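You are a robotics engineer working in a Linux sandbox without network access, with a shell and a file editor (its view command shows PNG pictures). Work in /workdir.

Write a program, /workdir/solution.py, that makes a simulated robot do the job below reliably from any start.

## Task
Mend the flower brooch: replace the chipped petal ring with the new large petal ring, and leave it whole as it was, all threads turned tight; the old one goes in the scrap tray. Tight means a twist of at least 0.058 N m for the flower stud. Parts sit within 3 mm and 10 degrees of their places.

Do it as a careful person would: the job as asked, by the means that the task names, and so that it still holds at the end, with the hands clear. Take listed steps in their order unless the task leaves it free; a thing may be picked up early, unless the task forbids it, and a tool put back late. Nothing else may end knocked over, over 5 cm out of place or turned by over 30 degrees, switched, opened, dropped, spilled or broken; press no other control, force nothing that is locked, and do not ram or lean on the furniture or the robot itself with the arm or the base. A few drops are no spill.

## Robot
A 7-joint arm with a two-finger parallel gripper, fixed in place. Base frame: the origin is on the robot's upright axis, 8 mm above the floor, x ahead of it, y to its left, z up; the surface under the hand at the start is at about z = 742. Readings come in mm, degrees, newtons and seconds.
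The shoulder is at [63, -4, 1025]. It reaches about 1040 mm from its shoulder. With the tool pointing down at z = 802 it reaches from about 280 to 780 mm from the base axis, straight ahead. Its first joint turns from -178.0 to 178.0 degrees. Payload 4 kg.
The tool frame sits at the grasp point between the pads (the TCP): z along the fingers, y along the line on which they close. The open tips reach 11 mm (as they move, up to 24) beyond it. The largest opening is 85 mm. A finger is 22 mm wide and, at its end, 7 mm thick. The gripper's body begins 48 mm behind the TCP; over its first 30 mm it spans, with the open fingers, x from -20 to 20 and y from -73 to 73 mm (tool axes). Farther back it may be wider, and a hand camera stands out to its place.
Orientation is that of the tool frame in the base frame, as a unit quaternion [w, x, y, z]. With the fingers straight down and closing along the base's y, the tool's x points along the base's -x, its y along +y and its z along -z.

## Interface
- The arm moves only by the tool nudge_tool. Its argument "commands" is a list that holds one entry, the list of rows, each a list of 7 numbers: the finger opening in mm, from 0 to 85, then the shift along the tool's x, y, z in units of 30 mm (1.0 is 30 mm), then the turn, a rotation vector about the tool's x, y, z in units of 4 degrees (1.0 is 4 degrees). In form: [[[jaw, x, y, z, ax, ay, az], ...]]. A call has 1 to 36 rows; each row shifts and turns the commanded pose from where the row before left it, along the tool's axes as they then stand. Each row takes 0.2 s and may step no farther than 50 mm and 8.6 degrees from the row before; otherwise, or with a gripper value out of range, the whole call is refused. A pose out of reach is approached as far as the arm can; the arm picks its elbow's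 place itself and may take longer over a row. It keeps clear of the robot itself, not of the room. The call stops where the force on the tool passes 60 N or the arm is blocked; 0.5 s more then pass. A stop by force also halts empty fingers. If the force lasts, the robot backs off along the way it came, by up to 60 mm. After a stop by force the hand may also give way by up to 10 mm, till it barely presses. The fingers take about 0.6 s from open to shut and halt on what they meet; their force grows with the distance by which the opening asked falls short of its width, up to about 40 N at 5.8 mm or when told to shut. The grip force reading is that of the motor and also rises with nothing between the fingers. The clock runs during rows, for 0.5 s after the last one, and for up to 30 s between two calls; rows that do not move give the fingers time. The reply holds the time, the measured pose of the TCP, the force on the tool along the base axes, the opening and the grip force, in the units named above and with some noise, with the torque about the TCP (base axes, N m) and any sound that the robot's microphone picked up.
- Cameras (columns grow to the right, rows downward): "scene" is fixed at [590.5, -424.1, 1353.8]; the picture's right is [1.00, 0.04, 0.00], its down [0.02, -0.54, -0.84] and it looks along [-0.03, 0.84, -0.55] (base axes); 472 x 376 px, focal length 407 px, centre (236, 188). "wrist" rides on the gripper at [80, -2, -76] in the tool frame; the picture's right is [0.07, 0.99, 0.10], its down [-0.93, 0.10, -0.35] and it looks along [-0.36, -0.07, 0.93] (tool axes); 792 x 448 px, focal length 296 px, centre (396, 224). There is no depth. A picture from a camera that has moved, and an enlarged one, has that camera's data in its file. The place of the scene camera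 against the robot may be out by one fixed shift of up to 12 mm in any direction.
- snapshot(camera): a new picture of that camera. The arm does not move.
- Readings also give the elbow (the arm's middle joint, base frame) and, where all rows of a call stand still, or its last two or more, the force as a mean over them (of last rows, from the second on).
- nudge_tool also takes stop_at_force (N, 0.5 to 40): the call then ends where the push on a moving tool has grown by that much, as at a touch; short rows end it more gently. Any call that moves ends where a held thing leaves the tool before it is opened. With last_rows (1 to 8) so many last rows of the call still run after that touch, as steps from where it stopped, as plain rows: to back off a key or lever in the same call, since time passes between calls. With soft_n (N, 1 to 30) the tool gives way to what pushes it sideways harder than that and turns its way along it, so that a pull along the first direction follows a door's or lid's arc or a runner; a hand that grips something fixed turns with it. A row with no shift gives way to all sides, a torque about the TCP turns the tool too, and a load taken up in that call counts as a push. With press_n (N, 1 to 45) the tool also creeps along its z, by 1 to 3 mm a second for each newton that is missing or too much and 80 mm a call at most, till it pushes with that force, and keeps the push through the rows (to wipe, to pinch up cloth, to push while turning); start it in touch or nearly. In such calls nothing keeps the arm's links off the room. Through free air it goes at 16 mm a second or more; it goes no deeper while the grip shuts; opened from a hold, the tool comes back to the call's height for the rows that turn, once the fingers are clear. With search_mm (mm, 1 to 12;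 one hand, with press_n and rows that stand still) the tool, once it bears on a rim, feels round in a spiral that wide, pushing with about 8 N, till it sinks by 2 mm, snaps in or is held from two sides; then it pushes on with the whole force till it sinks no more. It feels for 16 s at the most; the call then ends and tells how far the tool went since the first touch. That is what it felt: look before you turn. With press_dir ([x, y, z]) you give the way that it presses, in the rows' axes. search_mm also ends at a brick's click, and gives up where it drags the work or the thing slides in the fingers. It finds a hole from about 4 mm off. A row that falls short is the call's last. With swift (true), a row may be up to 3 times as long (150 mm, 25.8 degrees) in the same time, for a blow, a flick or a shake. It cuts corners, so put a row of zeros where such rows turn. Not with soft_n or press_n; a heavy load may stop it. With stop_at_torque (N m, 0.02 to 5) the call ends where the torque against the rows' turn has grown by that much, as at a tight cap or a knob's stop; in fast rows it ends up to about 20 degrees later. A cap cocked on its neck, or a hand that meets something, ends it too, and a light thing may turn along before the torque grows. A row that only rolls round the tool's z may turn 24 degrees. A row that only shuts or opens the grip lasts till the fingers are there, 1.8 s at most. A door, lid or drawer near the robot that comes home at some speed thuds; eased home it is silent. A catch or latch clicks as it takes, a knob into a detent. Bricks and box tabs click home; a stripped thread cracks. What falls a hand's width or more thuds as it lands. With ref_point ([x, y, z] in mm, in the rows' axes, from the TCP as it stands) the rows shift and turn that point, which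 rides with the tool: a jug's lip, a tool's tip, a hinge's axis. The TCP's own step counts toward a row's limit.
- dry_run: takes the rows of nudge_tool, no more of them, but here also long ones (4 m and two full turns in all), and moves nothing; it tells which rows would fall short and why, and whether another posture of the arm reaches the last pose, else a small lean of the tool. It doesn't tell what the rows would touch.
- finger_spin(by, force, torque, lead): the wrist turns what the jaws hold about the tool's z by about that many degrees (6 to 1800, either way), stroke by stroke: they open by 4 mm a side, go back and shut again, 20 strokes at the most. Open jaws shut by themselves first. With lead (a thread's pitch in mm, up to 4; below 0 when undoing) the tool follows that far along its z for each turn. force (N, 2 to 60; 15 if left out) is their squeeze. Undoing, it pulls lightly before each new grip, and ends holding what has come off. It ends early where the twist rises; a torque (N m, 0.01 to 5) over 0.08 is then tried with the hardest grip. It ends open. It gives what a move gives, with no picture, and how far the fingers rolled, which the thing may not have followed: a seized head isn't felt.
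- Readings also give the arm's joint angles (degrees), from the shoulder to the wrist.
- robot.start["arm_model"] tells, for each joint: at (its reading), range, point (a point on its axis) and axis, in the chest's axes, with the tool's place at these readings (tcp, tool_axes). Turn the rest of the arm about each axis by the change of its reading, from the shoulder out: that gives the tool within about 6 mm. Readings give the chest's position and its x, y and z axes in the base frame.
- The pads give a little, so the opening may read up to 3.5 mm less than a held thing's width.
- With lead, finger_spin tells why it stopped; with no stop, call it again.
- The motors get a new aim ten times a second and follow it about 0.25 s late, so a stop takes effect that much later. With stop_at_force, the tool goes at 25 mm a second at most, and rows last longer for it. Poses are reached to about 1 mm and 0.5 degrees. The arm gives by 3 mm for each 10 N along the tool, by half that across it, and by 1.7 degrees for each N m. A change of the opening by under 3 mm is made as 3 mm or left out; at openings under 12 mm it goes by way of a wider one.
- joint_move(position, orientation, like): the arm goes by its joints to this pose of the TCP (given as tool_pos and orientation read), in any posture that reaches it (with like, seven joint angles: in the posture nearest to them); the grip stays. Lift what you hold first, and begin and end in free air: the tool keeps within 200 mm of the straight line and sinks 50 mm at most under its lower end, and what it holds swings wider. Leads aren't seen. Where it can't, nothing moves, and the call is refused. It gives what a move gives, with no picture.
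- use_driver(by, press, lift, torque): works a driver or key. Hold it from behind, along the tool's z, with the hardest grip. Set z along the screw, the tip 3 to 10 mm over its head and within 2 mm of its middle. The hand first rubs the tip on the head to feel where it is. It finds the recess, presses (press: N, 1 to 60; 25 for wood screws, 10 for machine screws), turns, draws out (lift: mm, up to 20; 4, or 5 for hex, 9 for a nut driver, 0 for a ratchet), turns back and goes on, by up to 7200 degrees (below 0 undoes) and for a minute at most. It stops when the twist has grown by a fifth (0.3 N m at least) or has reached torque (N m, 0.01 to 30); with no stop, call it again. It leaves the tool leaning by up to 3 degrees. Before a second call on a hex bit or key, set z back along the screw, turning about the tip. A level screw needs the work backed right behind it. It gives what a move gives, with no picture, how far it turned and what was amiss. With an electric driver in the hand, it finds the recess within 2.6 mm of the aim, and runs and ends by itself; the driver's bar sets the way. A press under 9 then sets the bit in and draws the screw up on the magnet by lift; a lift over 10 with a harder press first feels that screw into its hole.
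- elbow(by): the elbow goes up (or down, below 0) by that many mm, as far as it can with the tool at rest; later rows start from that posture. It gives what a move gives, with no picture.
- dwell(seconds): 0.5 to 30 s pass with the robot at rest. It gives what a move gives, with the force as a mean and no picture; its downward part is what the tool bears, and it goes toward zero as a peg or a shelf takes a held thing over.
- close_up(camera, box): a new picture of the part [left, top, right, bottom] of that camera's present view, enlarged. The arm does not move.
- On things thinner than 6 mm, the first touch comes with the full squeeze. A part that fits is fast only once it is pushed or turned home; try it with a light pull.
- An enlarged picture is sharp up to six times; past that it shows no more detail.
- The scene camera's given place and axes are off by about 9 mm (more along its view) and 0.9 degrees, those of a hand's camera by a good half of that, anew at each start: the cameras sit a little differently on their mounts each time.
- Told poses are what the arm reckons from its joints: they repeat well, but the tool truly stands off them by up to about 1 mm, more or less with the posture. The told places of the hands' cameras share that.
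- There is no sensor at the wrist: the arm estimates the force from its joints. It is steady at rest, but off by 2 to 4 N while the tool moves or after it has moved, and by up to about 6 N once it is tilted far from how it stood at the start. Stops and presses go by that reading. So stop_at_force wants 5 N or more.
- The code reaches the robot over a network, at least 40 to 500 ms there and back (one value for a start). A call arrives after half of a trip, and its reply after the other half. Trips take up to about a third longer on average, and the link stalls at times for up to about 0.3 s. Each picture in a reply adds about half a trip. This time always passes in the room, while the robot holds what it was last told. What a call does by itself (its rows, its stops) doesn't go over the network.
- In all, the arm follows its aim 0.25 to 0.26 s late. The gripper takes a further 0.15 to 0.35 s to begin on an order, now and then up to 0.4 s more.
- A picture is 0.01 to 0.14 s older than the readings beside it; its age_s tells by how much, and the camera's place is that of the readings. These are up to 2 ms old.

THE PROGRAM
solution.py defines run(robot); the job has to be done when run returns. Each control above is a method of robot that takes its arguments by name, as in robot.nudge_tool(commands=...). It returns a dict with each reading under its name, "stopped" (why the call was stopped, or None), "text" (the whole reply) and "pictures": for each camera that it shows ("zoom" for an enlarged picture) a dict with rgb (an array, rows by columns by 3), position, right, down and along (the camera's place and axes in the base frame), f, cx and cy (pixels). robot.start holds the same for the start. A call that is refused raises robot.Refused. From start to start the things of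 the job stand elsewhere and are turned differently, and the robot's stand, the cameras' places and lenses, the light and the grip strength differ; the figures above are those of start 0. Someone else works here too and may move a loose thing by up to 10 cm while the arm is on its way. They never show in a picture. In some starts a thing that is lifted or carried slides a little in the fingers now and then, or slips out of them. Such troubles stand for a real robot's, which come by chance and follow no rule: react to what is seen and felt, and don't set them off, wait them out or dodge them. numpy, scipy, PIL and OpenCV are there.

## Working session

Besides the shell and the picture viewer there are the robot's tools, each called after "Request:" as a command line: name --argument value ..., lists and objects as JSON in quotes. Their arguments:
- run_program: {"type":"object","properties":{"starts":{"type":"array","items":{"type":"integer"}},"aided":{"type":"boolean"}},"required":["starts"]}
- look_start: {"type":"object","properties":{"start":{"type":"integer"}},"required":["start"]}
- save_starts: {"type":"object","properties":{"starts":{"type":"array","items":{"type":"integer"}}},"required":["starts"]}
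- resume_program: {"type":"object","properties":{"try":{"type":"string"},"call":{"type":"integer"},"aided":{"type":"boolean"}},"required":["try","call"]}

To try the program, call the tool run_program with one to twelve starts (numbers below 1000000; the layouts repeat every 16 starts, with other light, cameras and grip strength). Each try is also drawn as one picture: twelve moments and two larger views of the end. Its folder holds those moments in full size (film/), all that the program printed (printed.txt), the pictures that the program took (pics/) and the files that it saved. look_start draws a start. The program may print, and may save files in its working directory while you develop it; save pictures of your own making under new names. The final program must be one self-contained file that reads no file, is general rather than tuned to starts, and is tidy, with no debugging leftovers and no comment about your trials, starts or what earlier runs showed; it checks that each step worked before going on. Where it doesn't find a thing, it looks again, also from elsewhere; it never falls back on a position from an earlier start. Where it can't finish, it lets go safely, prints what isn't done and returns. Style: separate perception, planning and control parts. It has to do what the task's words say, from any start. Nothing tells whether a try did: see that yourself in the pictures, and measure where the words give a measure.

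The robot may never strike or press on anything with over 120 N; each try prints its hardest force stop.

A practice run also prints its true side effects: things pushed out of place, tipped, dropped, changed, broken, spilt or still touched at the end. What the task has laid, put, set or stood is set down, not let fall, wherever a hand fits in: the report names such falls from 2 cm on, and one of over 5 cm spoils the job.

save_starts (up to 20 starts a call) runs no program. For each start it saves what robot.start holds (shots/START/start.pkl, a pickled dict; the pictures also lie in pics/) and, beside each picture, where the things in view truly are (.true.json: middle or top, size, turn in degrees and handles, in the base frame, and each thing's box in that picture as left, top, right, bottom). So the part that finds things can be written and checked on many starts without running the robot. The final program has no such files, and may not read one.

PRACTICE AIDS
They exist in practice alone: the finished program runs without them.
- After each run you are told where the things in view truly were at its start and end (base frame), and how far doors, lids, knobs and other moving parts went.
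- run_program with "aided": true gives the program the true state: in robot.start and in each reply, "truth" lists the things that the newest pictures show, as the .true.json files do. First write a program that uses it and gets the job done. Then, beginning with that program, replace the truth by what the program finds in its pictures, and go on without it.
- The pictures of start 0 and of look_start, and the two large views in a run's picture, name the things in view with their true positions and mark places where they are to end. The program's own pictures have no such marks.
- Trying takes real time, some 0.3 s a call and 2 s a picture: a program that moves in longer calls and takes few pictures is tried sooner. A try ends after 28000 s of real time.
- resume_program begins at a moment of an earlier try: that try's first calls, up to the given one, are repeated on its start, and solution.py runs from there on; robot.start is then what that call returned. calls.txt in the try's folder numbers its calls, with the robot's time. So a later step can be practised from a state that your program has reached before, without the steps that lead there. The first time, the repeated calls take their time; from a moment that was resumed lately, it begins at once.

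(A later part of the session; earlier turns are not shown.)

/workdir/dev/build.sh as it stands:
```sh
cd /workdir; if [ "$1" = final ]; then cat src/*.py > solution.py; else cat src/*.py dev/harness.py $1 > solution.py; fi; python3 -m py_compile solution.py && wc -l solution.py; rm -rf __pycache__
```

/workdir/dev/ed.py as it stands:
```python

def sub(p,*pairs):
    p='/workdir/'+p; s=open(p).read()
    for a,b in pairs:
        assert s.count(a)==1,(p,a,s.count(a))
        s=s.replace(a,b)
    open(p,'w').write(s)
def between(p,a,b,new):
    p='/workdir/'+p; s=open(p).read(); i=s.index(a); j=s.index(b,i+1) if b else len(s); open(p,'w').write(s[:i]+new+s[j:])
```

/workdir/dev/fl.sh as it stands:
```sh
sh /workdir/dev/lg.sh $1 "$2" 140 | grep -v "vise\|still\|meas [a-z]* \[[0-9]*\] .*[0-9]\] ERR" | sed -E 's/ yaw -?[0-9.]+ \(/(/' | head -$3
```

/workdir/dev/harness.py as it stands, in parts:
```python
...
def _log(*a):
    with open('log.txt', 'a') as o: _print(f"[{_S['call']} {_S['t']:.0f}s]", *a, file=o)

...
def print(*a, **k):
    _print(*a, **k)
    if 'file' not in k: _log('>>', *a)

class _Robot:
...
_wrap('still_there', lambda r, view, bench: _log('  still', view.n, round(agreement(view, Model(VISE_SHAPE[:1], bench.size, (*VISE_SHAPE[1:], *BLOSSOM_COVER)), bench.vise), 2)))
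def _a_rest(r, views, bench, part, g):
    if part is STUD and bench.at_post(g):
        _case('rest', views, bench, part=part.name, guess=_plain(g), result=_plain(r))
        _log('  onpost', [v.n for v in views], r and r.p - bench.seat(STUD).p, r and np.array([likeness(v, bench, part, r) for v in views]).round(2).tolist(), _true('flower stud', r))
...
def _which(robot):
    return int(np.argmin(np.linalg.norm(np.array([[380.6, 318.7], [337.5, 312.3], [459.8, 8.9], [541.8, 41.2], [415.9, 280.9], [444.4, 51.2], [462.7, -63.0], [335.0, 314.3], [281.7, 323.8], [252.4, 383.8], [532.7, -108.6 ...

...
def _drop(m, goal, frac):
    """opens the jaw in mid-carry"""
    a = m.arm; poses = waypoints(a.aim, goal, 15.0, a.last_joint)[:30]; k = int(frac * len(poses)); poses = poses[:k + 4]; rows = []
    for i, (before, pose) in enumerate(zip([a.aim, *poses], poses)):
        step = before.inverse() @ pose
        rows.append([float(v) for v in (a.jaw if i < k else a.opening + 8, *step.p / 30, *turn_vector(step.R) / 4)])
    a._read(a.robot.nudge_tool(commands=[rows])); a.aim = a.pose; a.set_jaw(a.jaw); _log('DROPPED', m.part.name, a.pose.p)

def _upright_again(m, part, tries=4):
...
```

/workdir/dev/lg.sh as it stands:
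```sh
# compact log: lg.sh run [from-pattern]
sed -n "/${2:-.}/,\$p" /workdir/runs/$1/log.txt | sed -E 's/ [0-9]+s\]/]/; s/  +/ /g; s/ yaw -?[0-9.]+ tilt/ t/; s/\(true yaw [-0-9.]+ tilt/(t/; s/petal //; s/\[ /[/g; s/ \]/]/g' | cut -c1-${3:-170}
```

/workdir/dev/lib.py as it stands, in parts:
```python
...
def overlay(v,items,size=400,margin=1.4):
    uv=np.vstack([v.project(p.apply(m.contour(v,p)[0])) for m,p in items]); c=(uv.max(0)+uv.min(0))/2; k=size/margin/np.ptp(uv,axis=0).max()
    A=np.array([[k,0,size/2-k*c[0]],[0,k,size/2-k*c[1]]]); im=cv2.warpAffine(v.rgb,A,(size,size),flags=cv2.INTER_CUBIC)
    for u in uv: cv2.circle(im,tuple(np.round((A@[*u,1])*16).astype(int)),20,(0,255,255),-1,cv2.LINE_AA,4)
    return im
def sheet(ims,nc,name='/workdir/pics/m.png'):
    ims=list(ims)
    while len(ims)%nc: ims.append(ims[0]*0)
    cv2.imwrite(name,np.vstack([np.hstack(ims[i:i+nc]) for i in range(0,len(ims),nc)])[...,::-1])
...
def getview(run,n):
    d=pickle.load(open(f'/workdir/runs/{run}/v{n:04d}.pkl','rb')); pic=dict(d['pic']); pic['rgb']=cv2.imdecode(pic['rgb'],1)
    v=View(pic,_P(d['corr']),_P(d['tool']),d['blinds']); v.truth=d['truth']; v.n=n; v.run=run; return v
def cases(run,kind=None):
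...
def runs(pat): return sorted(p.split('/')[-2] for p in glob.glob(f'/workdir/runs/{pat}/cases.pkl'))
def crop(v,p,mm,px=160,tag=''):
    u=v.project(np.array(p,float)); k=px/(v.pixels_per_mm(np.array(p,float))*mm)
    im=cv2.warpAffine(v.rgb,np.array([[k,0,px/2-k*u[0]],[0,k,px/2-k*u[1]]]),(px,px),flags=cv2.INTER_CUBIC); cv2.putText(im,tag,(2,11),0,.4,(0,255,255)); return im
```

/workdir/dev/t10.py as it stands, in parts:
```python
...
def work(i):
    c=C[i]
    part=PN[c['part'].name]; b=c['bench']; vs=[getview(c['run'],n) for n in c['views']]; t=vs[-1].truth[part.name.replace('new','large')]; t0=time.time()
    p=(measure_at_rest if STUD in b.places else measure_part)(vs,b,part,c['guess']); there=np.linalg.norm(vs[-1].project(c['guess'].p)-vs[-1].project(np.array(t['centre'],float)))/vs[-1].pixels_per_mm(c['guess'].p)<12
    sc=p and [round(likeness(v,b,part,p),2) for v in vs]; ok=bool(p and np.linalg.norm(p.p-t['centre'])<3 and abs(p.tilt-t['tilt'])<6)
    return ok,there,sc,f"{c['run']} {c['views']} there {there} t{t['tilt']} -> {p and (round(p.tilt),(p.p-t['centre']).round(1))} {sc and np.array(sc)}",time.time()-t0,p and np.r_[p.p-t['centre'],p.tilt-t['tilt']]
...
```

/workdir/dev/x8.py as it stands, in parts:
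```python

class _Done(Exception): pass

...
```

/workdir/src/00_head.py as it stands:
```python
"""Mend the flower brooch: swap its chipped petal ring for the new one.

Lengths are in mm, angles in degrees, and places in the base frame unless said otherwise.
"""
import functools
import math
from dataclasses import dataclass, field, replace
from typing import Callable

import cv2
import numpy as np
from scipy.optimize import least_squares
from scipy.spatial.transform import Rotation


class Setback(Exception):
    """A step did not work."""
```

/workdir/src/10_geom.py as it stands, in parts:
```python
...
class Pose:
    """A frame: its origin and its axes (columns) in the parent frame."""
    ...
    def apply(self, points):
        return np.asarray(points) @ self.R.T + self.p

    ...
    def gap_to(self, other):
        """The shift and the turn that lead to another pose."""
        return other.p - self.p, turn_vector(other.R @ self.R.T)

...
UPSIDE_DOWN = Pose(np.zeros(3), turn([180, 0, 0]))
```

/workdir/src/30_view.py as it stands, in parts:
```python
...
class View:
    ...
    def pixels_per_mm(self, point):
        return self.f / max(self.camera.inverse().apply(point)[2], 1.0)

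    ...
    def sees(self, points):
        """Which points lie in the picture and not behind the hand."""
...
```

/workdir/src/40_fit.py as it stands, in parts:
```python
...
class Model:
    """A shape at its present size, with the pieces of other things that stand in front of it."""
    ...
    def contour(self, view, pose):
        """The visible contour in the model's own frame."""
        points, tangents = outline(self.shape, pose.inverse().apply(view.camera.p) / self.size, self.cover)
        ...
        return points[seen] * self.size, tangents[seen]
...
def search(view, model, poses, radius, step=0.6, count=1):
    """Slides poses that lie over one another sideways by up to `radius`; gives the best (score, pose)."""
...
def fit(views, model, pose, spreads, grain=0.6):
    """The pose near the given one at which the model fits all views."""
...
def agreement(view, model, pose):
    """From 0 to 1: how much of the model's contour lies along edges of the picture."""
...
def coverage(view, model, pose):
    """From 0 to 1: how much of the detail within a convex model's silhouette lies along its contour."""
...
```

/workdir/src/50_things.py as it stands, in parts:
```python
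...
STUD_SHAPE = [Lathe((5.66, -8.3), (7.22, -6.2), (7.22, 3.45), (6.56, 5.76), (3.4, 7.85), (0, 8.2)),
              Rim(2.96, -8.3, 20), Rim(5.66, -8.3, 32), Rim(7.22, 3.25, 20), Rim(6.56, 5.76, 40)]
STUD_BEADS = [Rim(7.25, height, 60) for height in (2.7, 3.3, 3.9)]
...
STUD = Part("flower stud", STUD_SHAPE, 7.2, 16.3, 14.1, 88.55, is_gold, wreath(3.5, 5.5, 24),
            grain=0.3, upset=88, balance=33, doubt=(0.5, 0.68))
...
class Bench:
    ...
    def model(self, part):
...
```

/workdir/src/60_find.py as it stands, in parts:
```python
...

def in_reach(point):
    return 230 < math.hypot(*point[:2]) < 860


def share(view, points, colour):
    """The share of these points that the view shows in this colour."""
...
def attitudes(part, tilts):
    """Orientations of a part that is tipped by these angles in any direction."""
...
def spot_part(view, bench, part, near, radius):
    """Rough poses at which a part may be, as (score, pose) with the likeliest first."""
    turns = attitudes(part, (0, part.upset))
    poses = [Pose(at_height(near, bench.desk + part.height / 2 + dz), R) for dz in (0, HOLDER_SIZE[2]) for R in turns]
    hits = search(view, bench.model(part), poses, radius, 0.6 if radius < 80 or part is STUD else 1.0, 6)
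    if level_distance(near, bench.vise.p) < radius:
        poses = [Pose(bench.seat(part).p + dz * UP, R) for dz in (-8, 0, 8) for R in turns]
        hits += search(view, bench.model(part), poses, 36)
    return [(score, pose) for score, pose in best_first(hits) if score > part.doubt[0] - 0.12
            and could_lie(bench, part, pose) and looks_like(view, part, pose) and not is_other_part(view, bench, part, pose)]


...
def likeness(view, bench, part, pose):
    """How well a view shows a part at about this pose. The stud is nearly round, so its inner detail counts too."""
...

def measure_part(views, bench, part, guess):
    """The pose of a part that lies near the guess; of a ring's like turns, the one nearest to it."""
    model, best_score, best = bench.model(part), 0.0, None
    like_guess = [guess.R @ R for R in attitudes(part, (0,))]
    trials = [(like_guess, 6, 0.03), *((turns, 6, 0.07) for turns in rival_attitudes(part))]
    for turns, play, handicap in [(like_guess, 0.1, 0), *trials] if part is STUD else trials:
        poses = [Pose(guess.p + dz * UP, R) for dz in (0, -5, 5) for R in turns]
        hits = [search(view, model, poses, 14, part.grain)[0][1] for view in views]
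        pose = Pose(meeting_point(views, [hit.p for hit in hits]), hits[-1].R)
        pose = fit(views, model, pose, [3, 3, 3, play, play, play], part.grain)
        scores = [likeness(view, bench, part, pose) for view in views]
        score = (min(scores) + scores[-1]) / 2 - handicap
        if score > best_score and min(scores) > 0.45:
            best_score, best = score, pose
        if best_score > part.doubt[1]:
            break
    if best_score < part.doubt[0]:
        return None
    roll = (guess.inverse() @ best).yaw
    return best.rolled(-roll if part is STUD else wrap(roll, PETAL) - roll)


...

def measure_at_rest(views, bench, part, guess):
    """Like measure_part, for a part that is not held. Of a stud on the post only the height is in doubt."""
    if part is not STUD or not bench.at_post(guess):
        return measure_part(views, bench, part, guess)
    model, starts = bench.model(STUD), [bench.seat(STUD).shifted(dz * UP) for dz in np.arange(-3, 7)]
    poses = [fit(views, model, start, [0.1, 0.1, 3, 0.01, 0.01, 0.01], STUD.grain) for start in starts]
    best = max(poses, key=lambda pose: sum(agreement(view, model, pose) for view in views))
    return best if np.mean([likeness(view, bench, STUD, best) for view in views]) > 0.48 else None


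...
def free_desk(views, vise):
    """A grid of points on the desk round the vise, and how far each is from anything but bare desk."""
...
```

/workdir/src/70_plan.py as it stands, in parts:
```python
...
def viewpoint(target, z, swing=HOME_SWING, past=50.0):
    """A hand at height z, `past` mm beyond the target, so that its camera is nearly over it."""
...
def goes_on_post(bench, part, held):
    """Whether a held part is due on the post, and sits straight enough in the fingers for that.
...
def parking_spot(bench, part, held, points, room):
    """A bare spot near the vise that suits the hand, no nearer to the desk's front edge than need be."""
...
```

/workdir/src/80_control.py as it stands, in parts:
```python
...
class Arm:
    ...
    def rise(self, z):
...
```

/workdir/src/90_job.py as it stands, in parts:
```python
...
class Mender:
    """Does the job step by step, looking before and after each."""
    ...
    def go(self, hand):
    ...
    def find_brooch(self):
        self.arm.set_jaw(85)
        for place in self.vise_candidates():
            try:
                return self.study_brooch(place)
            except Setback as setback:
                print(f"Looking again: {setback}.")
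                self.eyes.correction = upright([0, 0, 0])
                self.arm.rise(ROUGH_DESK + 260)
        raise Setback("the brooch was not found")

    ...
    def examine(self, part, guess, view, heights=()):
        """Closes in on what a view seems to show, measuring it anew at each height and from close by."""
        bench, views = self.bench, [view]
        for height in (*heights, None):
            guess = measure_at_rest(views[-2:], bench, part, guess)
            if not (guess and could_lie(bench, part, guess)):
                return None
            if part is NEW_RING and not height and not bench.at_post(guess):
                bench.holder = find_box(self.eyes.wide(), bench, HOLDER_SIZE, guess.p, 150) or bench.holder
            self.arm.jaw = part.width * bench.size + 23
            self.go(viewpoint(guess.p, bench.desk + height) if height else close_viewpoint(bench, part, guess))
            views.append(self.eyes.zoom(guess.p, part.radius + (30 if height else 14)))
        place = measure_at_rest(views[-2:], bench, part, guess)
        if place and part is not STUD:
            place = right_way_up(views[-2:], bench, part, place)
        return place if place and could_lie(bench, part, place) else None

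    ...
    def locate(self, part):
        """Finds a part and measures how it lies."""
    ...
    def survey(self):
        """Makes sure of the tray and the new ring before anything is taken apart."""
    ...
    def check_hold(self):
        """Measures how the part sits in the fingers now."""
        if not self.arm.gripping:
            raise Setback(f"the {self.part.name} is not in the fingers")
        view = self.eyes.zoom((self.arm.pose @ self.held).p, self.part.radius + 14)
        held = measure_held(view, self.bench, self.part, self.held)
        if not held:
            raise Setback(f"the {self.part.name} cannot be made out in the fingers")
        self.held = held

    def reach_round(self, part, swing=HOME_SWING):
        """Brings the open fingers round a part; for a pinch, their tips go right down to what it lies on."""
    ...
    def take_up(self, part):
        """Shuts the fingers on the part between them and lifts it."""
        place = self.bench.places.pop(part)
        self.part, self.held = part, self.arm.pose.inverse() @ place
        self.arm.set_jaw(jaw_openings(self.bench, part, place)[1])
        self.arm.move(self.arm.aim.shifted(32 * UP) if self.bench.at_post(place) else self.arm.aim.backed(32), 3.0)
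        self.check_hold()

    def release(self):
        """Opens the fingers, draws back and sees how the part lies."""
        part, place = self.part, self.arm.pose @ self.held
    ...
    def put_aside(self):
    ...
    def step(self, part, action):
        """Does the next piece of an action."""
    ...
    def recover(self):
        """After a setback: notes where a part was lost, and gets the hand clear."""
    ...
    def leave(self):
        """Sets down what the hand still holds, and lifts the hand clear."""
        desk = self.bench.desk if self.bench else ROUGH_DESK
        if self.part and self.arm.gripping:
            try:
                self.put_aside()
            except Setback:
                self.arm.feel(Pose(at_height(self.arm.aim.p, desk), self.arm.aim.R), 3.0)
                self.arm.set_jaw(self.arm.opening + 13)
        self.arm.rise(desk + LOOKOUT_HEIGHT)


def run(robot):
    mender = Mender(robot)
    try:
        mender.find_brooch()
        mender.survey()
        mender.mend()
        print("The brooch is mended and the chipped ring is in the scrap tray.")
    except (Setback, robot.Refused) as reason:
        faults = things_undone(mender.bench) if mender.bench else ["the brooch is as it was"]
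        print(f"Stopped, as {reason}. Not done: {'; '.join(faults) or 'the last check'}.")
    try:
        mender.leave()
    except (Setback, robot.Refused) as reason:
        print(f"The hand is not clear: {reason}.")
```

```bash
cd /workdir && sh dev/fl.sh 037_start5 'FLIPPED' 70; for r in 3 13 5 10; do echo == $r; grep -B1 "cannot be made out" runs/037_start$r/log.txt | cut -c1-170; done; cat > dev/t26.py <<'E'
exec(open('/workdir/dev/lib.py').read())
ims=[]
for run in runs('037*'):
    for c in cases(run,'measure'):
        if c['result'] is None and len(c['views'])==1 and np.linalg.norm(c['guess'].p)<100:
            v=getview(run,c['views'][0]); held=UPSIDE_DOWN@c['guess']; pose=v.tool@held
            m=c['bench'].model(c['part'])
            f=fit([v],m,pose,[3,3,3,6,6,6])
            print(run,v.n,agreement(v,m,pose),agreement(v,m,f),share(v,f.apply(c['part'].skin),c['part'].colour),v.sees(f.apply(c['part'].skin)).mean(),np.round(np.r_[pose.gap_to(f)],1))
            ims.append(overlay(v,[(m,f)],300,1.8))
sheet(ims,3)
E
python3 dev/t26.py
```

```text
[298] FLIPPED small ring 0.5731954578171838
[304] meas small [301, 304] [348.8 464.7 757.2] t 0.1 [0.94, 0.95] ERR [-0.2 -0.3 0.2](t 0)
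[309] TAKE_UP small ring
[312] meas small [312] [348.3 465.1 789.] t 1.0 [0.86] HELD [-0.9 0. 21.7] tilt 0.9 w 33.9 ERR [-0.7 0.1 -1.](t 0)
[312] MOUNT
[319] meas small [319] [535.5 332.6 861.4] t 0.2 [0.82] HELD [-0.5 -0.3 20.4] tilt 0.8 w 33.9 ERR [-0.5 0.6 -0.6](t 1)
[326] feel 5 -> -0.1 calls 1 F [0.9, 0.4, 1.5]
[335] meas small [332, 335] [535.6 333.2 820.5] t 0.2 [0.88, 0.88] ERR [-0.4 -0.8 -0.5](t 0)
[339] TAKE_UP small ring
[342] meas small [342] [533.8 334.2 851.7] t 1.1 [0.56] HELD [1.1 -0.2 22.2] tilt 43.0 w 33.9 ERR [-1.2 0.2 -0.3](t 2)
[346] FLIP at tilt 126.9985004698733
[351] meas small [351] None None TRUE [476.0, 430.0, 757.0] t 0
[354] meas small [351, 354] [475.4 429.6 757.9] t 0.4 [0.93, 0.94] ERR [-0.6 -0.4 0.9](t 0)
[354] FLIPPED small ring 0.41695437696787735
[360] meas small [357, 360] [475.5 429.5 757.6] t 0.5 [0.94, 0.94] ERR [-0.5 -0.5 0.6](t 0)
[367] TAKE_UP small ring
[370] meas small [370] [475.8 429.9 788.4] t 0.9 [0.87] HELD [-0.1 -0. 22.6] tilt 0.9 w 33.9 ERR [-0.2 -0.1 -0.6](t 0)
[370] MOUNT
[377] meas small [377] [535.1 333.9 862.6] t 0.4 [0.88] HELD [-0.3 -0.2 21.9] tilt 1.0 w 33.9 ERR [0.1 -0.1 -0.4](t 0)
[382] feel 5 -> -0.2 calls 1 F [-0.2, -0.6, 0.7]
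[391] meas small [388, 391] [535.2 333.5 820.6] t 0.3 [0.88, 0.88] ERR [0.2 -0.5 -0.4](t 0)
[395] TAKE_UP small ring
[398] meas small [398] [531.4 334.8 851.6] t 0.4 [0.6] HELD [-1.3 0.2 23.8] tilt 43.8 w 33.9 ERR [-3.6 1.8 -0.4](t 0)
[402] FLIP at tilt 127.80742505610765
[407] spot small 407 45 [] TRUE [401.0, 457.0, 757.0] t 180
[407] meas small [407] None None TRUE [401.0, 457.0, 757.0] t 180
[407] HUNT small ring [441.9 401.8 807.]
[418] spot small 418 220 ['0.71 [400.2 457.6 757.2] 180'] TRUE [401.0, 457.0, 757.0] t 180
[425] meas small [418, 425] [400. 456.3 758.8] t 179.0 [0.83, 0.96] ERR [-1. -0.7 1.8](t 180)
[427] meas small [425, 427] [400. 456.6 757.4] t 178.6 [0.96, 0.96] ERR [-1. -0.4 0.4](t 180)
[430] meas small [427, 430] [400.4 456.7 758.2] t 179.9 [0.96, 0.95] ERR [-0.6 -0.3 1.2](t 180)
[430] FLIPPED small ring 179.87694896079353
[436] meas small [433, 436] [400.4 456.6 758.3] t 179.6 [0.95, 0.94] ERR [-0.6 -0.4 1.3](t 180)
[445] feel 5 -> -1.6 calls 1 F [0.3, -0.4, 0.8]
[445] TAKE_UP small ring
[447] ! nudge_tool stopped in row 12: the held thing left the tool; the commanded pose is now the measured one []
[447] >> Trying again: a part slipped from the fingers.
[447] RECOVER
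[451] meas small [451] None None TRUE [441.0, 477.0, 757.0] t 0
[454] meas small [451, 454] [440.9 476.2 757.5] t 0.1 [0.94, 0.94] ERR [-0.1 -0.8 0.5](t 0)
[458] box holder 458 [731.9 155.1 753.4] t 0.0 ERR [-1.1 -1.9 -8.6](t 0)
[461] meas new [457, 461] [720.7 126.9 770.] t 0.6 [0.85, 0.87] ERR [-0.3 -0.1 1.](t 0)
[467] TAKE_UP new ring
[470] meas new [470] [721.1 127.3 801.1] t 0.8 [0.86] HELD [-0.8 0.1 18.2] tilt 1.0 w 49.9 ERR [0.1 0.3 0.1](t 1)
[470] MOUNT
[477] meas new [477] [533.7 333.6 863.] t 0.2 [0.84] HELD [-0.8 0.3 17.6] tilt 0.9 w 49.9 ERR [-0.3 -0.4 0.](t 1)
[482] feel 5 -> 0.1 calls 1 F [0.0, 0.2, 0.9]
[491] meas small [488, 491] [440.8 476. 757.3] t 0.2 [0.94, 0.94] ERR [-0.2 -1. 0.3](t 0)
[496] TAKE_UP small ring
[499] meas small [499] [440.4 475.4 789.4] t 0.5 [0.84] HELD [-0.3 -0.1 21.1] tilt 0.3 w 33.9 ERR [-0.6 -0.6 -0.6](t 0)
[499] MOUNT
[506] meas small [506] [535.5 333.7 862.1] t 0.4 [0.84] HELD [-0.4 -0.1 20.8] tilt 0.6 w 33.9 ERR [-0.5 -0.3 -0.9](t 0)
[511] feel 5 -> -0.4 calls 1 F [-0.4, -0.8, 1.7]
[514] >> DONE
[514] LEAVE
== 3
[176 480s]   meas small [176] None None  TRUE [550.0, 178.0, 851.0] yaw -81.0 tilt 0
[176 480s] >> Trying again: the small petal ring cannot be made out in the fingers.
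--
[236 595s]   meas small [236] None None  TRUE [550.0, 179.0, 851.0] yaw -82.0 tilt 0
[236 595s] >> Trying again: the small petal ring cannot be made out in the fingers.
--
[297 726s]   meas small [297] None None  TRUE [551.0, 179.0, 852.0] yaw -80.0 tilt 1
[297 726s] >> Trying again: the small petal ring cannot be made out in the fingers.
== 13
[173 476s]   meas small [173] None None  TRUE [611.0, 332.0, 854.0] yaw -19.0 tilt 0
[173 476s] >> Trying again: the small petal ring cannot be made out in the fingers.
--
[233 612s]   meas small [233] None None  TRUE [611.0, 333.0, 854.0] yaw -17.0 tilt 0
[233 612s] >> Trying again: the small petal ring cannot be made out in the fingers.
== 5
== 10
[248 629s]   meas small [248] None None  TRUE [555.0, 325.0, 851.0] yaw -139.0 tilt 178
[248 629s] >> Trying again: the small petal ring cannot be made out in the fingers.
037_start10 248 0.2729551673754292 0.5741172594468739 0.8333333333333334 1.0 [-2.5  1.3 -1.1  2.   1.9  2.5]
037_start13 173 0.36276046411502066 0.5280995880259071 0.9583333333333334 1.0 [-0.9 -1.3 -0.3 -0.   0.4 -1.9]
037_start13 233 0.5097506412223597 0.5672475122592834 0.9166666666666666 1.0 [-0.7 -0.5  0.4 -0.4  0.   0.3]
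037_start3 176 0.3233351992723019 0.3537919984640611 0.8333333333333334 1.0 [ 0.7  0.9 -0.1  2.5  0.8 -0.2]
037_start3 236 0.49672640362109266 0.561507874061086 0.8333333333333334 1.0 [-2.2  1.6 -0.1 -2.5 -0.4 -0.3]
037_start3 297 0.4383956915388855 0.41179450735220124 0.875 1.0 [-0.2 -0.2 -0.   0.3  1.3 -0.5]
```

View /workdir/pics/m.png

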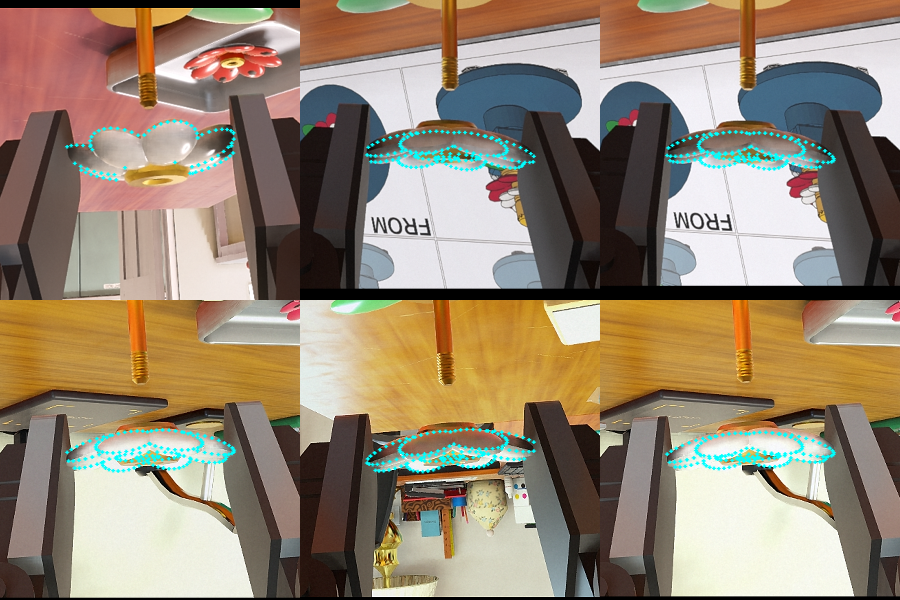

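```bash
cd /workdir && cp -r src old/src_v3a && python3 - <<'E'
exec(open('dev/ed.py').read())
sub('src/90_job.py',
('''        """Measures how the part sits in the fingers now."""
''','''        """Measures how the part sits in the fingers now; tells whether it could be made out."""
'''),
('''        if not held:
            raise Setback(f"the {self.part.name} cannot be made out in the fingers")
        self.held = held
''','''        self.held = held or self.held
        return held is not None
'''),
('''        self.check_hold()
        if not goes_on_post(bench, part, self.held):
            return
''','''        if not (self.check_hold() and goes_on_post(bench, part, self.held)):
            self.put_aside()
            return
'''),
('''            except Setback as setback:
                print(f"Looking again''','''            except TROUBLES as setback:
                print(f"Looking again'''),
('''            except Setback as setback:
                setbacks, upset''','''            except TROUBLES as setback:
                setbacks, upset'''),
('''            except Setback:
''','''            except TROUBLES:
'''),
('''    except (Setback, robot.Refused) as reason:
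        faults''','''    except (*TROUBLES, robot.Refused) as reason:
        faults'''),
('''    except (Setback, robot.Refused) as reason:
        print(f"The hand''','''    except (*TROUBLES, robot.Refused) as reason:
        print(f"The hand'''))
sub('src/00_head.py',('''    """A step did not work."""
''','''    """A step did not work."""


TROUBLES = (Setback, ValueError, cv2.error)     # the last two come of pictures that make no sense
'''))
s=open('dev/x8.py').read()
head=s[:s.index('class _Done')]
open('dev/base.py','w').write(head)
open('dev/x9.py','w').write(head+'''
def run(robot):
    n = _which(robot); rng = np.random.default_rng(n + 100)
    m = Mender(_Robot(robot)); m.find_brooch(); m.survey(); a = m.arm; b = m.bench
    part = STUD
    while not m.part: m.step(STUD, 'put aside')
    for k in range(3):
        try:
            if not m.part:
                m.locate(part); m.reach_round(part); m.take_up(part)
            spot = parking_spot(b, part, m.held, *free_desk(m.overviews, b.vise)).p
            m.go(viewpoint(b.vise.p, b.desk + 140, past=0))
            _drop(m, viewpoint(spot, b.desk + 140, past=0), rng.uniform(0.3, 0.7))
        except Setback as s: _log('SETBACK0', s)
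        m.recover()
        ok = _upright_again(m, part); print('round', k, ok)
        if not ok: break
    a.rise(b.desk + 250)
''')
E
sh dev/build.sh dev/x9.py
```

```text
1801 solution.py
```

Request:
run_program --starts '[1,3,6,8,9,14]' --aided true

```text
start 1: the program ran to its end; ended at 841 s after 298 calls; force stops 0; side effects: none; picture: runs/038_start1/film.png
truly, at the start (base frame, mm): brooch vise middle [501.0, 263.0, 802.0], turned -77.0 degrees; large petal ring middle [698.0, 138.0, 775.0], turned 53.0 degrees; small petal ring middle [501.0, 263.0, 836.0], turned -77.0 degrees; flower stud middle [501.0, 263.0, 848.0], turned -77.0 degrees; chipped petal ring middle [501.0, 263.0, 828.0], turned -77.0 degrees; brooch scrap top [383.0, 412.0, 762.0], turned -70.0 degrees; scrap tray middle [383.0, 412.0, 769.0], turned -70.0 degrees
truly, at the end (base frame, mm): brooch vise middle [501.0, 263.0, 802.0], turned -77.0 degrees; large petal ring middle [698.0, 138.0, 775.0], turned 53.0 degrees; small petal ring middle [502.0, 263.0, 836.0], turned -77.0 degrees; flower stud middle [586.0, 361.0, 767.0], turned 144.0 degrees; chipped petal ring middle [502.0, 263.0, 828.0], turned -77.0 degrees; brooch scrap top [383.0, 412.0, 762.0], turned -70.0 degrees; scrap tray middle [383.0, 412.0, 769.0], turned -70.0 degrees; label printer print button middle [752.0, 599.0, 846.0], slid to -0.0 (shut 0.0, open 2.0); petal holder middle [684.0, 149.0, 767.0], turned -25.0 degrees; label printer power button middle [700.0, 643.0, 846.0], slid to -0.0 (shut 0.0, open 2.0); leaflet middle [900.0, 474.0, 953.0], turned -39.0 degrees; label printer middle [738.0, 635.0, 801.0], turned -40.0 degrees; label printer lid middle [774.0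, 677.0, 856.0], turned to -0.0 degrees (shut 0.0, open 100.0); label roll middle [773.0, 676.0, 802.0], turned -130.0 degrees; code scanner power button middle [625.0, 787.0, 1023.0], slid to -0.0 (shut 0.0, open 2.0); tape roll middle [895.0, 549.0, 1241.0], turned -41.0 degrees
truly, parts that move: label printer print button slides from 0 (shut) to 2 (open) mm: -0 at the start, -0 to -0 on the way, -0 at the end; label printer power button slides from 0 (shut) to 2 (open) mm: -0 at the start, -0 to -0 on the way, -0 at the end; label printer lid turns from 0 (shut) to 100 (open) degrees: -0 at the start, -0 to -0 on the way, -0 at the end; code scanner power button slides from 0 (shut) to 2 (open) mm: -0 at the start, -0 to -0 on the way, -0 at the end
round 0 True
round 1 True
round 2 True

start 3: the program ran to its end; ended at 923 s after 332 calls; force stops 0; side effects: none; picture: runs/038_start3/film.png
truly, at the start (base frame, mm): brooch vise middle [551.0, 179.0, 796.0], turned -81.0 degrees; large petal ring middle [659.0, 94.0, 758.0], turned -36.0 degrees; small petal ring middle [551.0, 179.0, 828.0], turned -81.0 degrees; flower stud middle [551.0, 179.0, 840.0], turned -81.0 degrees; chipped petal ring middle [551.0, 179.0, 821.0], turned -81.0 degrees; brooch scrap top [487.0, 373.0, 757.0], turned -31.0 degrees; petal holder middle [760.0, 62.0, 761.0], turned -40.0 degrees; scrap tray middle [487.0, 373.0, 764.0], turned -31.0 degrees
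truly, at the end (base frame, mm): brooch vise middle [551.0, 179.0, 796.0], turned -81.0 degrees; large petal ring middle [669.0, 95.0, 758.0], turned 72.0 degrees; small petal ring middle [551.0, 179.0, 828.0], turned -81.0 degrees; flower stud middle [602.0, 10.0, 761.0], turned -7.0 degrees; chipped petal ring middle [551.0, 179.0, 821.0], turned -81.0 degrees; brooch scrap top [487.0, 373.0, 757.0], turned -31.0 degrees; petal holder middle [760.0, 62.0, 761.0], turned -40.0 degrees; leaflet middle [935.0, 293.0, 948.0], turned -54.0 degrees
truly, parts that move: label printer print button slides from 0 (shut) to 2 (open) mm: -0 at the start, -0 to -0 on the way, -0 at the end; label printer power button slides from 0 (shut) to 2 (open) mm: -0 at the start, -0 to -0 on the way, -0 at the end; label printer lid turns from 0 (shut) to 100 (open) degrees: -0 at the start, -0 to -0 on the way, -0 at the end
round 0 True
round 1 True
round 2 True

start 6: the program ran to its end; ended at 730 s after 236 calls; force stops 0; side effects: none; picture: runs/038_start6/film.png
truly, at the start (base frame, mm): brooch vise middle [574.0, 362.0, 797.0], turned -95.0 degrees; large petal ring middle [689.0, 327.0, 761.0], turned 143.0 degrees; small petal ring middle [574.0, 362.0, 829.0], turned -95.0 degrees; flower stud middle [574.0, 362.0, 841.0], turned -95.0 degrees; chipped petal ring middle [574.0, 362.0, 822.0], turned -95.0 degrees; brooch scrap top [497.0, 586.0, 759.0], turned -54.0 degrees
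truly, at the end (base frame, mm): brooch vise middle [574.0, 362.0, 797.0], turned -95.0 degrees; large petal ring middle [689.0, 327.0, 761.0], turned 143.0 degrees; small petal ring middle [574.0, 362.0, 829.0], turned -95.0 degrees; flower stud middle [432.0, 439.0, 763.0], turned -66.0 degrees; chipped petal ring middle [574.0, 362.0, 822.0], turned -95.0 degrees; brooch scrap top [497.0, 586.0, 759.0], turned -54.0 degrees; scrap tray middle [497.0, 586.0, 766.0], turned -54.0 degrees
truly, parts that move: label printer print button slides from 0 (shut) to 2 (open) mm: -0 at the start, -0 to -0 on the way, -0 at the end; label printer power button slides from 0 (shut) to 2 (open) mm: -0 at the start, -0 to -0 on the way, -0 at the end; code scanner power button slides from 0 (shut) to 2 (open) mm: -0 at the start, -0 to -0 on the way, -0 at the end; label printer lid turns from 0 (shut) to 100 (open) degrees: -0 at the start, -0 to -0 on the way, -0 at the end
round 0 True
round 1 True
round 2 True

start 8: the program ran to its end; ended at 544 s after 200 calls; force stops 0; side effects: none; picture: runs/038_start8/film.png
truly, at the start (base frame, mm): brooch vise middle [445.0, 297.0, 787.0], turned -12.0 degrees; large petal ring middle [648.0, 165.0, 748.0], turned -80.0 degrees; small petal ring middle [445.0, 297.0, 820.0], turned -12.0 degrees; flower stud middle [445.0, 297.0, 832.0], turned -12.0 degrees; chipped petal ring middle [445.0, 297.0, 812.0], turned -12.0 degrees; brooch scrap top [349.0, 428.0, 747.0], turned -17.0 degrees; scrap tray middle [349.0, 428.0, 753.0], turned -17.0 degrees
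truly, at the end (base frame, mm): brooch vise middle [445.0, 297.0, 787.0], turned -12.0 degrees; large petal ring middle [648.0, 165.0, 748.0], turned -80.0 degrees; small petal ring middle [445.0, 297.0, 820.0], turned -12.0 degrees; flower stud middle [558.0, 418.0, 751.0], turned 177.0 degrees; chipped petal ring middle [445.0, 297.0, 812.0], turned -12.0 degrees; brooch scrap top [349.0, 428.0, 747.0], turned -17.0 degrees; petal holder middle [655.0, 262.0, 751.0], turned -47.0 degrees; scrap tray middle [349.0, 428.0, 753.0], turned -17.0 degrees; leaflet middle [850.0, 524.0, 937.0], turned -40.0 degrees; label printer print button middle [710.0, 664.0, 830.0], slid to -0.0 (shut 0.0, open 2.0); label printer power button middle [657.0, 708.0, 830.0], slid to -0.0 (shut 0.0, open 2.0); label printer middle [696.0, 700.0, 785.0], turned -39.0 degrees; label printer lid middle [731.0, 742.0, 840.0], turned to -0.0 degrees (shut 0.0, open 100.0); label roll middle [730.0, 741.0, 784.0], turned -129.0 degrees; code scanner power button middle [580.0, 850.0, 1007.0], slid to -0.0 (shut 0.0, open 2.0)
truly, parts that move: label printer power button slides from 0 (shut) to 2 (open) mm: -0 at the start, -0 to -0 on the way, -0 at the end; label printer print button slides from 0 (shut) to 2 (open) mm: -0 at the start, -0 to -0 on the way, -0 at the end; label printer lid turns from 0 (shut) to 100 (open) degrees: -0 at the start, -0 to -0 on the way, -0 at the end; code scanner power button slides from 0 (shut) to 2 (open) mm: -0 at the start, -0 to -0 on the way, -0 at the end
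round 0 True
round 1 True
round 2 True

start 9: the program ran to its end; ended at 561 s after 193 calls; force stops 0; side effects: none; picture: runs/038_start9/film.png
truly, at the start (base frame, mm): brooch vise middle [488.0, 478.0, 787.0], turned -31.0 degrees; large petal ring middle [594.0, 212.0, 750.0], turned 142.0 degrees; small petal ring middle [488.0, 478.0, 819.0], turned -31.0 degrees; flower stud middle [488.0, 478.0, 830.0], turned -31.0 degrees; chipped petal ring middle [488.0, 478.0, 811.0], turned -31.0 degrees; brooch scrap top [343.0, 570.0, 748.0], turned -33.0 degrees; scrap tray middle [343.0, 570.0, 755.0], turned -33.0 degrees
truly, at the end (base frame, mm): brooch vise middle [488.0, 478.0, 787.0], turned -31.0 degrees; large petal ring middle [594.0, 212.0, 750.0], turned 142.0 degrees; small petal ring middle [488.0, 478.0, 819.0], turned -30.0 degrees; flower stud middle [531.0, 296.0, 752.0], turned -28.0 degrees; chipped petal ring middle [488.0, 478.0, 811.0], turned -30.0 degrees; brooch scrap top [343.0, 570.0, 748.0], turned -33.0 degrees; petal holder middle [650.0, 382.0, 752.0], turned -74.0 degrees; scrap tray middle [343.0, 570.0, 755.0], turned -33.0 degrees; leaflet middle [828.0, 606.0, 939.0], turned -43.0 degrees
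truly, parts that move: label printer print button slides from 0 (shut) to 2 (open) mm: -0 at the start, -0 to -0 on the way, -0 at the end; label printer power button slides from 0 (shut) to 2 (open) mm: -0 at the start, -0 to -0 on the way, -0 at the end; label printer lid turns from 0 (shut) to 100 (open) degrees: -0 at the start, -0 to -0 on the way, -0 at the end
round 0 True
round 1 True
round 2 True

start 14: the program ran to its end; ended at 766 s after 150 calls; force stops 0; side effects: none; picture: runs/038_start14/film.png
truly, at the start (base frame, mm): brooch vise middle [558.0, 407.0, 791.0], turned -89.0 degrees; large petal ring middle [593.0, 219.0, 763.0], turned -155.0 degrees; small petal ring middle [558.0, 407.0, 824.0], turned -89.0 degrees; flower stud middle [558.0, 407.0, 837.0], turned 159.0 degrees; chipped petal ring middle [558.0, 407.0, 817.0], turned -89.0 degrees; brooch scrap top [346.0, 539.0, 751.0], turned -24.0 degrees; petal holder middle [593.0, 184.0, 755.0], turned -12.0 degrees; scrap tray middle [346.0, 539.0, 758.0], turned -24.0 degrees
truly, at the end (base frame, mm): brooch vise middle [558.0, 407.0, 791.0], turned -89.0 degrees; large petal ring middle [593.0, 219.0, 763.0], turned -155.0 degrees; small petal ring middle [558.0, 407.0, 824.0], turned -89.0 degrees; flower stud middle [484.0, 309.0, 754.0], turned 86.0 degrees; chipped petal ring middle [558.0, 407.0, 817.0], turned -89.0 degrees; brooch scrap top [346.0, 539.0, 751.0], turned -24.0 degrees; scrap tray middle [346.0, 539.0, 758.0], turned -24.0 degrees; label printer power button middle [706.0, 697.0, 835.0], slid to -0.0 (shut 0.0, open 2.0); label printer print button middle [752.0, 647.0, 835.0], slid to -0.0 (shut 0.0, open 2.0); code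 scanner middle [632.0, 833.0, 878.0], turned -48.0 degrees; label printer middle [743.0, 684.0, 790.0], turned -48.0 degrees; order slip middle [207.0, 839.0, 747.0], turned -48.0 degrees; label printer lid middle [784.0, 721.0, 845.0], turned to -0.0 degrees (shut 0.0, open 100.0); hang tag middle [314.0, 908.0, 747.0], turned -43.0 degrees; seal embosser handle middle [506.0, 961.0, 835.0], turned to -0.0 degrees (shut 0.0, open 18.0)
truly, parts that move: label printer print button slides from 0 (shut) to 2 (open) mm: -0 at the start, -0 to -0 on the way, -0 at the end; label printer power button slides from 0 (shut) to 2 (open) mm: -0 at the start, -0 to -0 on the way, -0 at the end; label printer lid turns from 0 (shut) to 100 (open) degrees: -0 at the start, -0 to -0 on the way, -0 at the end; seal embosser handle turns from 0 (shut) to 18 (open) degrees: -0 at the start, -0 to -0 on the way, -0 at the end
round 0 False
```

```bash
cd /workdir && for r in 1 3 6 8 9; do echo == $r; grep -E "DROPPED|UPRIGHT|SETBACK|HUNT" runs/038_start$r/log.txt | cut -c1-90 | sed -E 's/ flower stud.*//' | tr '\n' ';'; echo; done; sh dev/lg.sh 038_start14 DROPPED 170 | head -30
```

```text
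== 1
[72 336s] DROPPED;[75 341s] HUNT;[121 464s] UPRIGHT after 1;[139 498s] DROPPED;[210 650s] UPRIGHT after 2;[228 684s] DROPPED;[297 836s] UPRIGHT after 2;
== 3
[77 321s] DROPPED;[80 325s] HUNT;[161 525s] UPRIGHT after 2;[179 554s] DROPPED;[182 558s] HUNT;[229 686s] UPRIGHT after 1;[247 715s] DROPPED;[250 719s] HUNT;[331 920s] UPRIGHT after 2;
== 6
[82 340s] DROPPED;[88 350s] UPRIGHT after 0;[107 379s] DROPPED;[110 383s] HUNT;[166 549s] UPRIGHT after 1;[184 586s] DROPPED;[187 590s] HUNT;[235 727s] UPRIGHT after 1;
== 8
[77 306s] DROPPED;[83 317s] UPRIGHT after 0;[101 345s] DROPPED;[104 349s] HUNT;[150 462s] UPRIGHT after 1;[169 491s] DROPPED;[199 541s] UPRIGHT after 1;
== 9
[78 333s] DROPPED;[110 388s] UPRIGHT after 1;[128 415s] DROPPED;[134 423s] UPRIGHT after 0;[152 456s] DROPPED;[192 558s] UPRIGHT after 1;
[64] DROPPED flower stud [658.8 328.8 885.7]
[64] RECOVER
[67] spot flower 67 45 [] TRUE [484.0, 309.0, 754.0] t 87
[67] meas flower [67] None None TRUE [484.0, 309.0, 754.0] t 87
[67] HUNT flower stud [658.9 328.9 755.]
[70] spot flower 70 220 ['0.55 [484. 313.3 766.] 88'] TRUE [484.0, 309.0, 754.0] t 87
[73] spot flower 73 220 ['0.53 [484.1 313.4 766.] 88', '0.46 [595.7 234.8 766.] 88', '0.43 [577.1 227.6 766.] 88'] TRUE [484.0, 309.0, 754.0] t 87
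[74] spot flower 74 220 ['0.48 [595.7 234.7 766.] 88', '0.44 [577.1 227.5 766.] 88'] TRUE [484.0, 309.0, 754.0] t 87
[76] meas flower [70] None None TRUE [484.0, 309.0, 754.0] t 87
[76] meas flower [73] None None TRUE [484.0, 309.0, 754.0] t 87
[76] meas flower [74] [589.1 222. 768.5] t 157.0 [0.63] ERR [105.1 -87. 14.5] yaw -1.8 (t 87)
[79] meas flower [74, 79] None None TRUE [484.0, 309.0, 754.0] t 87
[79] meas flower [73] [589.4 222.2 769.] t 158.6 [0.73] ERR [105.4 -86.8 15.] yaw -2.8 (t 87)
[81] meas flower [73, 81] None None TRUE [484.0, 309.0, 754.0] t 87
[83] spot flower 83 220 ['0.48 [483.4 309.4 755.] 88'] TRUE [484.0, 309.0, 754.0] t 87
[84] spot flower 84 220 ['0.49 [536.9 456.4 755.] 0'] TRUE [484.0, 309.0, 754.0] t 87
[88] spot flower 88 220 ['0.48 [482.8 308.8 755.] 88'] TRUE [484.0, 309.0, 754.0] t 87
[89] meas flower [84] None None TRUE [484.0, 309.0, 754.0] t 87
[91] spot flower 91 220 ['0.46 [548.8 388.2 755.] 0', '0.41 [548.2 413.4 755.] 0'] TRUE [484.0, 309.0, 754.0] t 87
[92] spot flower 92 220 ['0.55 [482.8 308.6 755.] 88', '0.47 [530.8 432.8 766.] 88'] TRUE [484.0, 309.0, 754.0] t 87
[93] spot flower 93 220 ['0.43 [295.6 260. 755.] 88'] TRUE [484.0, 309.0, 754.0] t 87
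[96] spot flower 96 220 ['0.44 [581.8 194. 755.] 88', '0.40 [595.6 236.6 766.] 88', '0.39 [607.6 212.6 766.] 88'] TRUE [484.0, 309.0, 754.0] t 87
[97] spot flower 97 220 ['0.45 [572.2 217.4 755.] 88', '0.44 [564.4 231.2 755.] 88', '0.42 [584.2 234.8 766.] 88'] TRUE [484.0, 309.0, 754.0] t 87
[97] meas flower [92] None None TRUE [484.0, 309.0, 754.0] t 87
[97] meas flower [91] [548.2 400.2 749.1] t 18.9 [0.65] ERR [64.2 91.2 -4.9] yaw 4.1 (t 87)
[99] meas flower [91, 99] None None TRUE [484.0, 309.0, 754.0] t 87
[99] meas flower [97] None None TRUE [484.0, 309.0, 754.0] t 87
[99] meas flower [97] None None TRUE [484.0, 309.0, 754.0] t 87
[101] spot flower 101 220 ['0.64 [543.9 437. 828.3] 0', '0.63 [546.7 423.2 766.] 88', '0.40 [575.5 399.8 755.] 88'] TRUE [484.0, 309.0, 754.0] t 87
[103] spot flower 103 220 ['0.46 [603. 191.1 755.] 0', '0.46 [576. 203.1 755.] 88'] TRUE [484.0, 309.0, 754.0] t 87
```

```bash
cd /workdir && cat > dev/t27.py <<'E'
exec(open('/workdir/dev/lib.py').read())
ims=[]; run='038_start14'
for c in cases(run,'spot'):
    v=getview(run,c['views'][0]); t=np.array(c['truth']['flower stud']['centre']); b=c['bench']
    if c['part'] is not STUD or v.n<66 or not v.sees(t): continue
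    m=b.model(STUD)
    sc,pose=search(v,m,[Pose(t,R) for R in attitudes(STUD,(88,))],6,0.3)[0]
    f=fit([v],m,pose,[3,3,3,6,6,6],0.3)
    print(v.n,round(v.pixels_per_mm(t),1),'search %.2f agr %.2f share %.2f cov %.2f lik %.2f'%(sc,agreement(v,m,f),share(v,f.apply(STUD.skin),is_gold),coverage(v,Model([*STUD_SHAPE,*STUD_BEADS],b.size),f) if len(m.contour(v,f)[0])>8 else 0,likeness(v,b,STUD,f)))
    ims.append(crop(v,t,45,150,str(v.n)))
sheet(ims,6)
E
python3 dev/t27.py
```

```text
70 2.8 search 0.52 agr 0.61 share 1.00 cov 0.61 lik 0.55
73 2.8 search 0.52 agr 0.60 share 1.00 cov 0.59 lik 0.53
83 2.7 search 0.45 agr 0.66 share 1.00 cov 0.43 lik 0.51
88 2.7 search 0.42 agr 0.64 share 1.00 cov 0.42 lik 0.50
92 2.1 search 0.46 agr 0.59 share 1.00 cov 0.34 lik 0.42
102 2.2 search 0.44 agr 0.46 share 1.00 cov 0.41 lik 0.35
105 2.2 search 0.42 agr 0.46 share 1.00 cov 0.42 lik 0.36
127 1.9 search 0.69 agr 0.73 share 1.00 cov 0.54 lik 0.63
141 2.2 search 0.53 agr 0.47 share 1.00 cov 0.52 lik 0.40
146 2.9 search 0.58 agr 0.58 share 1.00 cov 0.31 lik 0.40
```

View /workdir/pics/m.png

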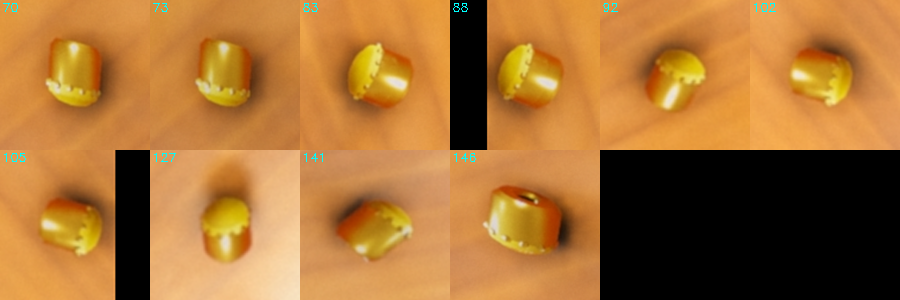

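```bash
cd /workdir && python3 - <<'E'
exec(open('dev/ed.py').read())
sub('src/60_find.py',
('def measure_part(views, bench, part, guess):','def measure_part(views, bench, part, guess, lenience=0.0):'),
('''        scores = [likeness(view, bench, part, pose) for view in views]
        score = (min(scores) + scores[-1]) / 2 - handicap
        if score > best_score and min(scores) > 0.45:''','''        scores = [likeness(view, bench, part, pose) for view in views]
        score = (min(scores) + scores[-1]) / 2 - handicap
        if score > best_score and min(scores) > 0.45 - lenience:'''),
('    if best_score < part.doubt[0]:','    if best_score < part.doubt[0] - lenience:'),
('def measure_at_rest(views, bench, part, guess):','def measure_at_rest(views, bench, part, guess, lenience=0.0):'),
('        return measure_part(views, bench, part, guess)\n','        return measure_part(views, bench, part, guess, lenience)\n'),
('score > part.doubt[0] - 0.12','score > part.doubt[0] - FROM_AFAR'),
('''def in_reach(point):''','''FROM_AFAR = 0.12    # how much less alike a part may look in a distant view


def in_reach(point):'''))
sub('src/90_job.py',
('''            guess = measure_at_rest(views[-2:], bench, part, guess)
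''','''            guess = measure_at_rest(views[-2:], bench, part, guess, FROM_AFAR if height else 0.0)
'''))
sub('dev/harness.py',('def _a_rest(r, views, bench, part, g):','def _a_rest(r, views, bench, part, g, *a):'))
E
sh dev/build.sh dev/x9.py
```

```text
1804 solution.py
```

Request:
run_program --starts '[14,27]' --aided true

```text
start 14: the program ran to its end; ended at 811 s after 229 calls; force stops 0; side effects: none; picture: runs/039_start14/film.png
truly, at the start (base frame, mm): brooch vise middle [558.0, 407.0, 791.0], turned -89.0 degrees; large petal ring middle [593.0, 219.0, 763.0], turned -155.0 degrees; small petal ring middle [558.0, 407.0, 824.0], turned -89.0 degrees; flower stud middle [558.0, 407.0, 837.0], turned 159.0 degrees; chipped petal ring middle [558.0, 407.0, 817.0], turned -89.0 degrees; brooch scrap top [346.0, 539.0, 751.0], turned -24.0 degrees; petal holder middle [593.0, 184.0, 755.0], turned -12.0 degrees; scrap tray middle [346.0, 539.0, 758.0], turned -24.0 degrees
truly, at the end (base frame, mm): brooch vise middle [558.0, 407.0, 791.0], turned -89.0 degrees; large petal ring middle [593.0, 219.0, 763.0], turned -155.0 degrees; small petal ring middle [558.0, 407.0, 824.0], turned -89.0 degrees; flower stud middle [435.0, 422.0, 755.0], turned -12.0 degrees; chipped petal ring middle [558.0, 407.0, 817.0], turned -89.0 degrees; brooch scrap top [346.0, 539.0, 751.0], turned -24.0 degrees; scrap tray middle [346.0, 539.0, 758.0], turned -24.0 degrees; petal holder middle [593.0, 184.0, 755.0], turned -12.0 degrees; label printer power button middle [706.0, 697.0, 835.0], slid to -0.0 (shut 0.0, open 2.0); label printer print button middle [752.0, 647.0, 835.0], slid to -0.0 (shut 0.0, open 2.0)
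truly, parts that move: label printer print button slides from 0 (shut) to 2 (open) mm: -0 at the start, -0 to -0 on the way, -0 at the end; label printer power button slides from 0 (shut) to 2 (open) mm: -0 at the start, -0 to -0 on the way, -0 at the end; label printer lid turns from 0 (shut) to 100 (open) degrees: -0 at the start, -0 to -0 on the way, -0 at the end
round 0 True
round 1 True
round 2 True

start 27: the program ran to its end; ended at 741 s after 235 calls; force stops 0; side effects: none; picture: runs/039_start27/film.png
truly, at the start (base frame, mm): brooch vise middle [552.0, 254.0, 793.0], turned 1.0 degrees; large petal ring middle [738.0, 128.0, 765.0], turned 56.0 degrees; small petal ring middle [552.0, 254.0, 827.0], turned 1.0 degrees; flower stud middle [552.0, 254.0, 840.0], turned 112.0 degrees; chipped petal ring middle [552.0, 254.0, 819.0], turned 1.0 degrees; brooch scrap top [419.0, 399.0, 753.0], turned -41.0 degrees
truly, at the end (base frame, mm): brooch vise middle [552.0, 254.0, 793.0], turned 1.0 degrees; large petal ring middle [738.0, 128.0, 765.0], turned 56.0 degrees; small petal ring middle [552.0, 254.0, 827.0], turned 1.0 degrees; flower stud middle [632.0, 363.0, 757.0], turned 157.0 degrees; chipped petal ring middle [552.0, 254.0, 819.0], turned 1.0 degrees; brooch scrap top [419.0, 399.0, 753.0], turned -41.0 degrees; label printer print button middle [808.0, 579.0, 836.0], slid to -0.0 (shut 0.0, open 2.0); scrap tray middle [419.0, 399.0, 759.0], turned -41.0 degrees; label printer power button middle [761.0, 628.0, 836.0], slid to -0.0 (shut 0.0, open 2.0); leaflet middle [942.0, 439.0, 943.0], turned -46.0 degrees; petal holder middle [766.0, 157.0, 757.0], turned -78.0 degrees; label printer middle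 [798.0, 616.0, 791.0], turned -45.0 degrees; label printer lid middle [838.0, 654.0, 846.0], turned to -0.0 degrees (shut 0.0, open 100.0); label roll middle [836.0, 653.0, 793.0], turned -135.0 degrees; code scanner middle [681.0, 760.0, 880.0], turned -45.0 degrees
truly, parts that move: label printer print button slides from 0 (shut) to 2 (open) mm: -0 at the start, -0 to -0 on the way, -0 at the end; label printer power button slides from 0 (shut) to 2 (open) mm: -0 at the start, -0 to -0 on the way, -0 at the end; label printer lid turns from 0 (shut) to 100 (open) degrees: -0 at the start, -0 to -0 on the way, -0 at the end
round 0 True
round 1 True
round 2 True
```

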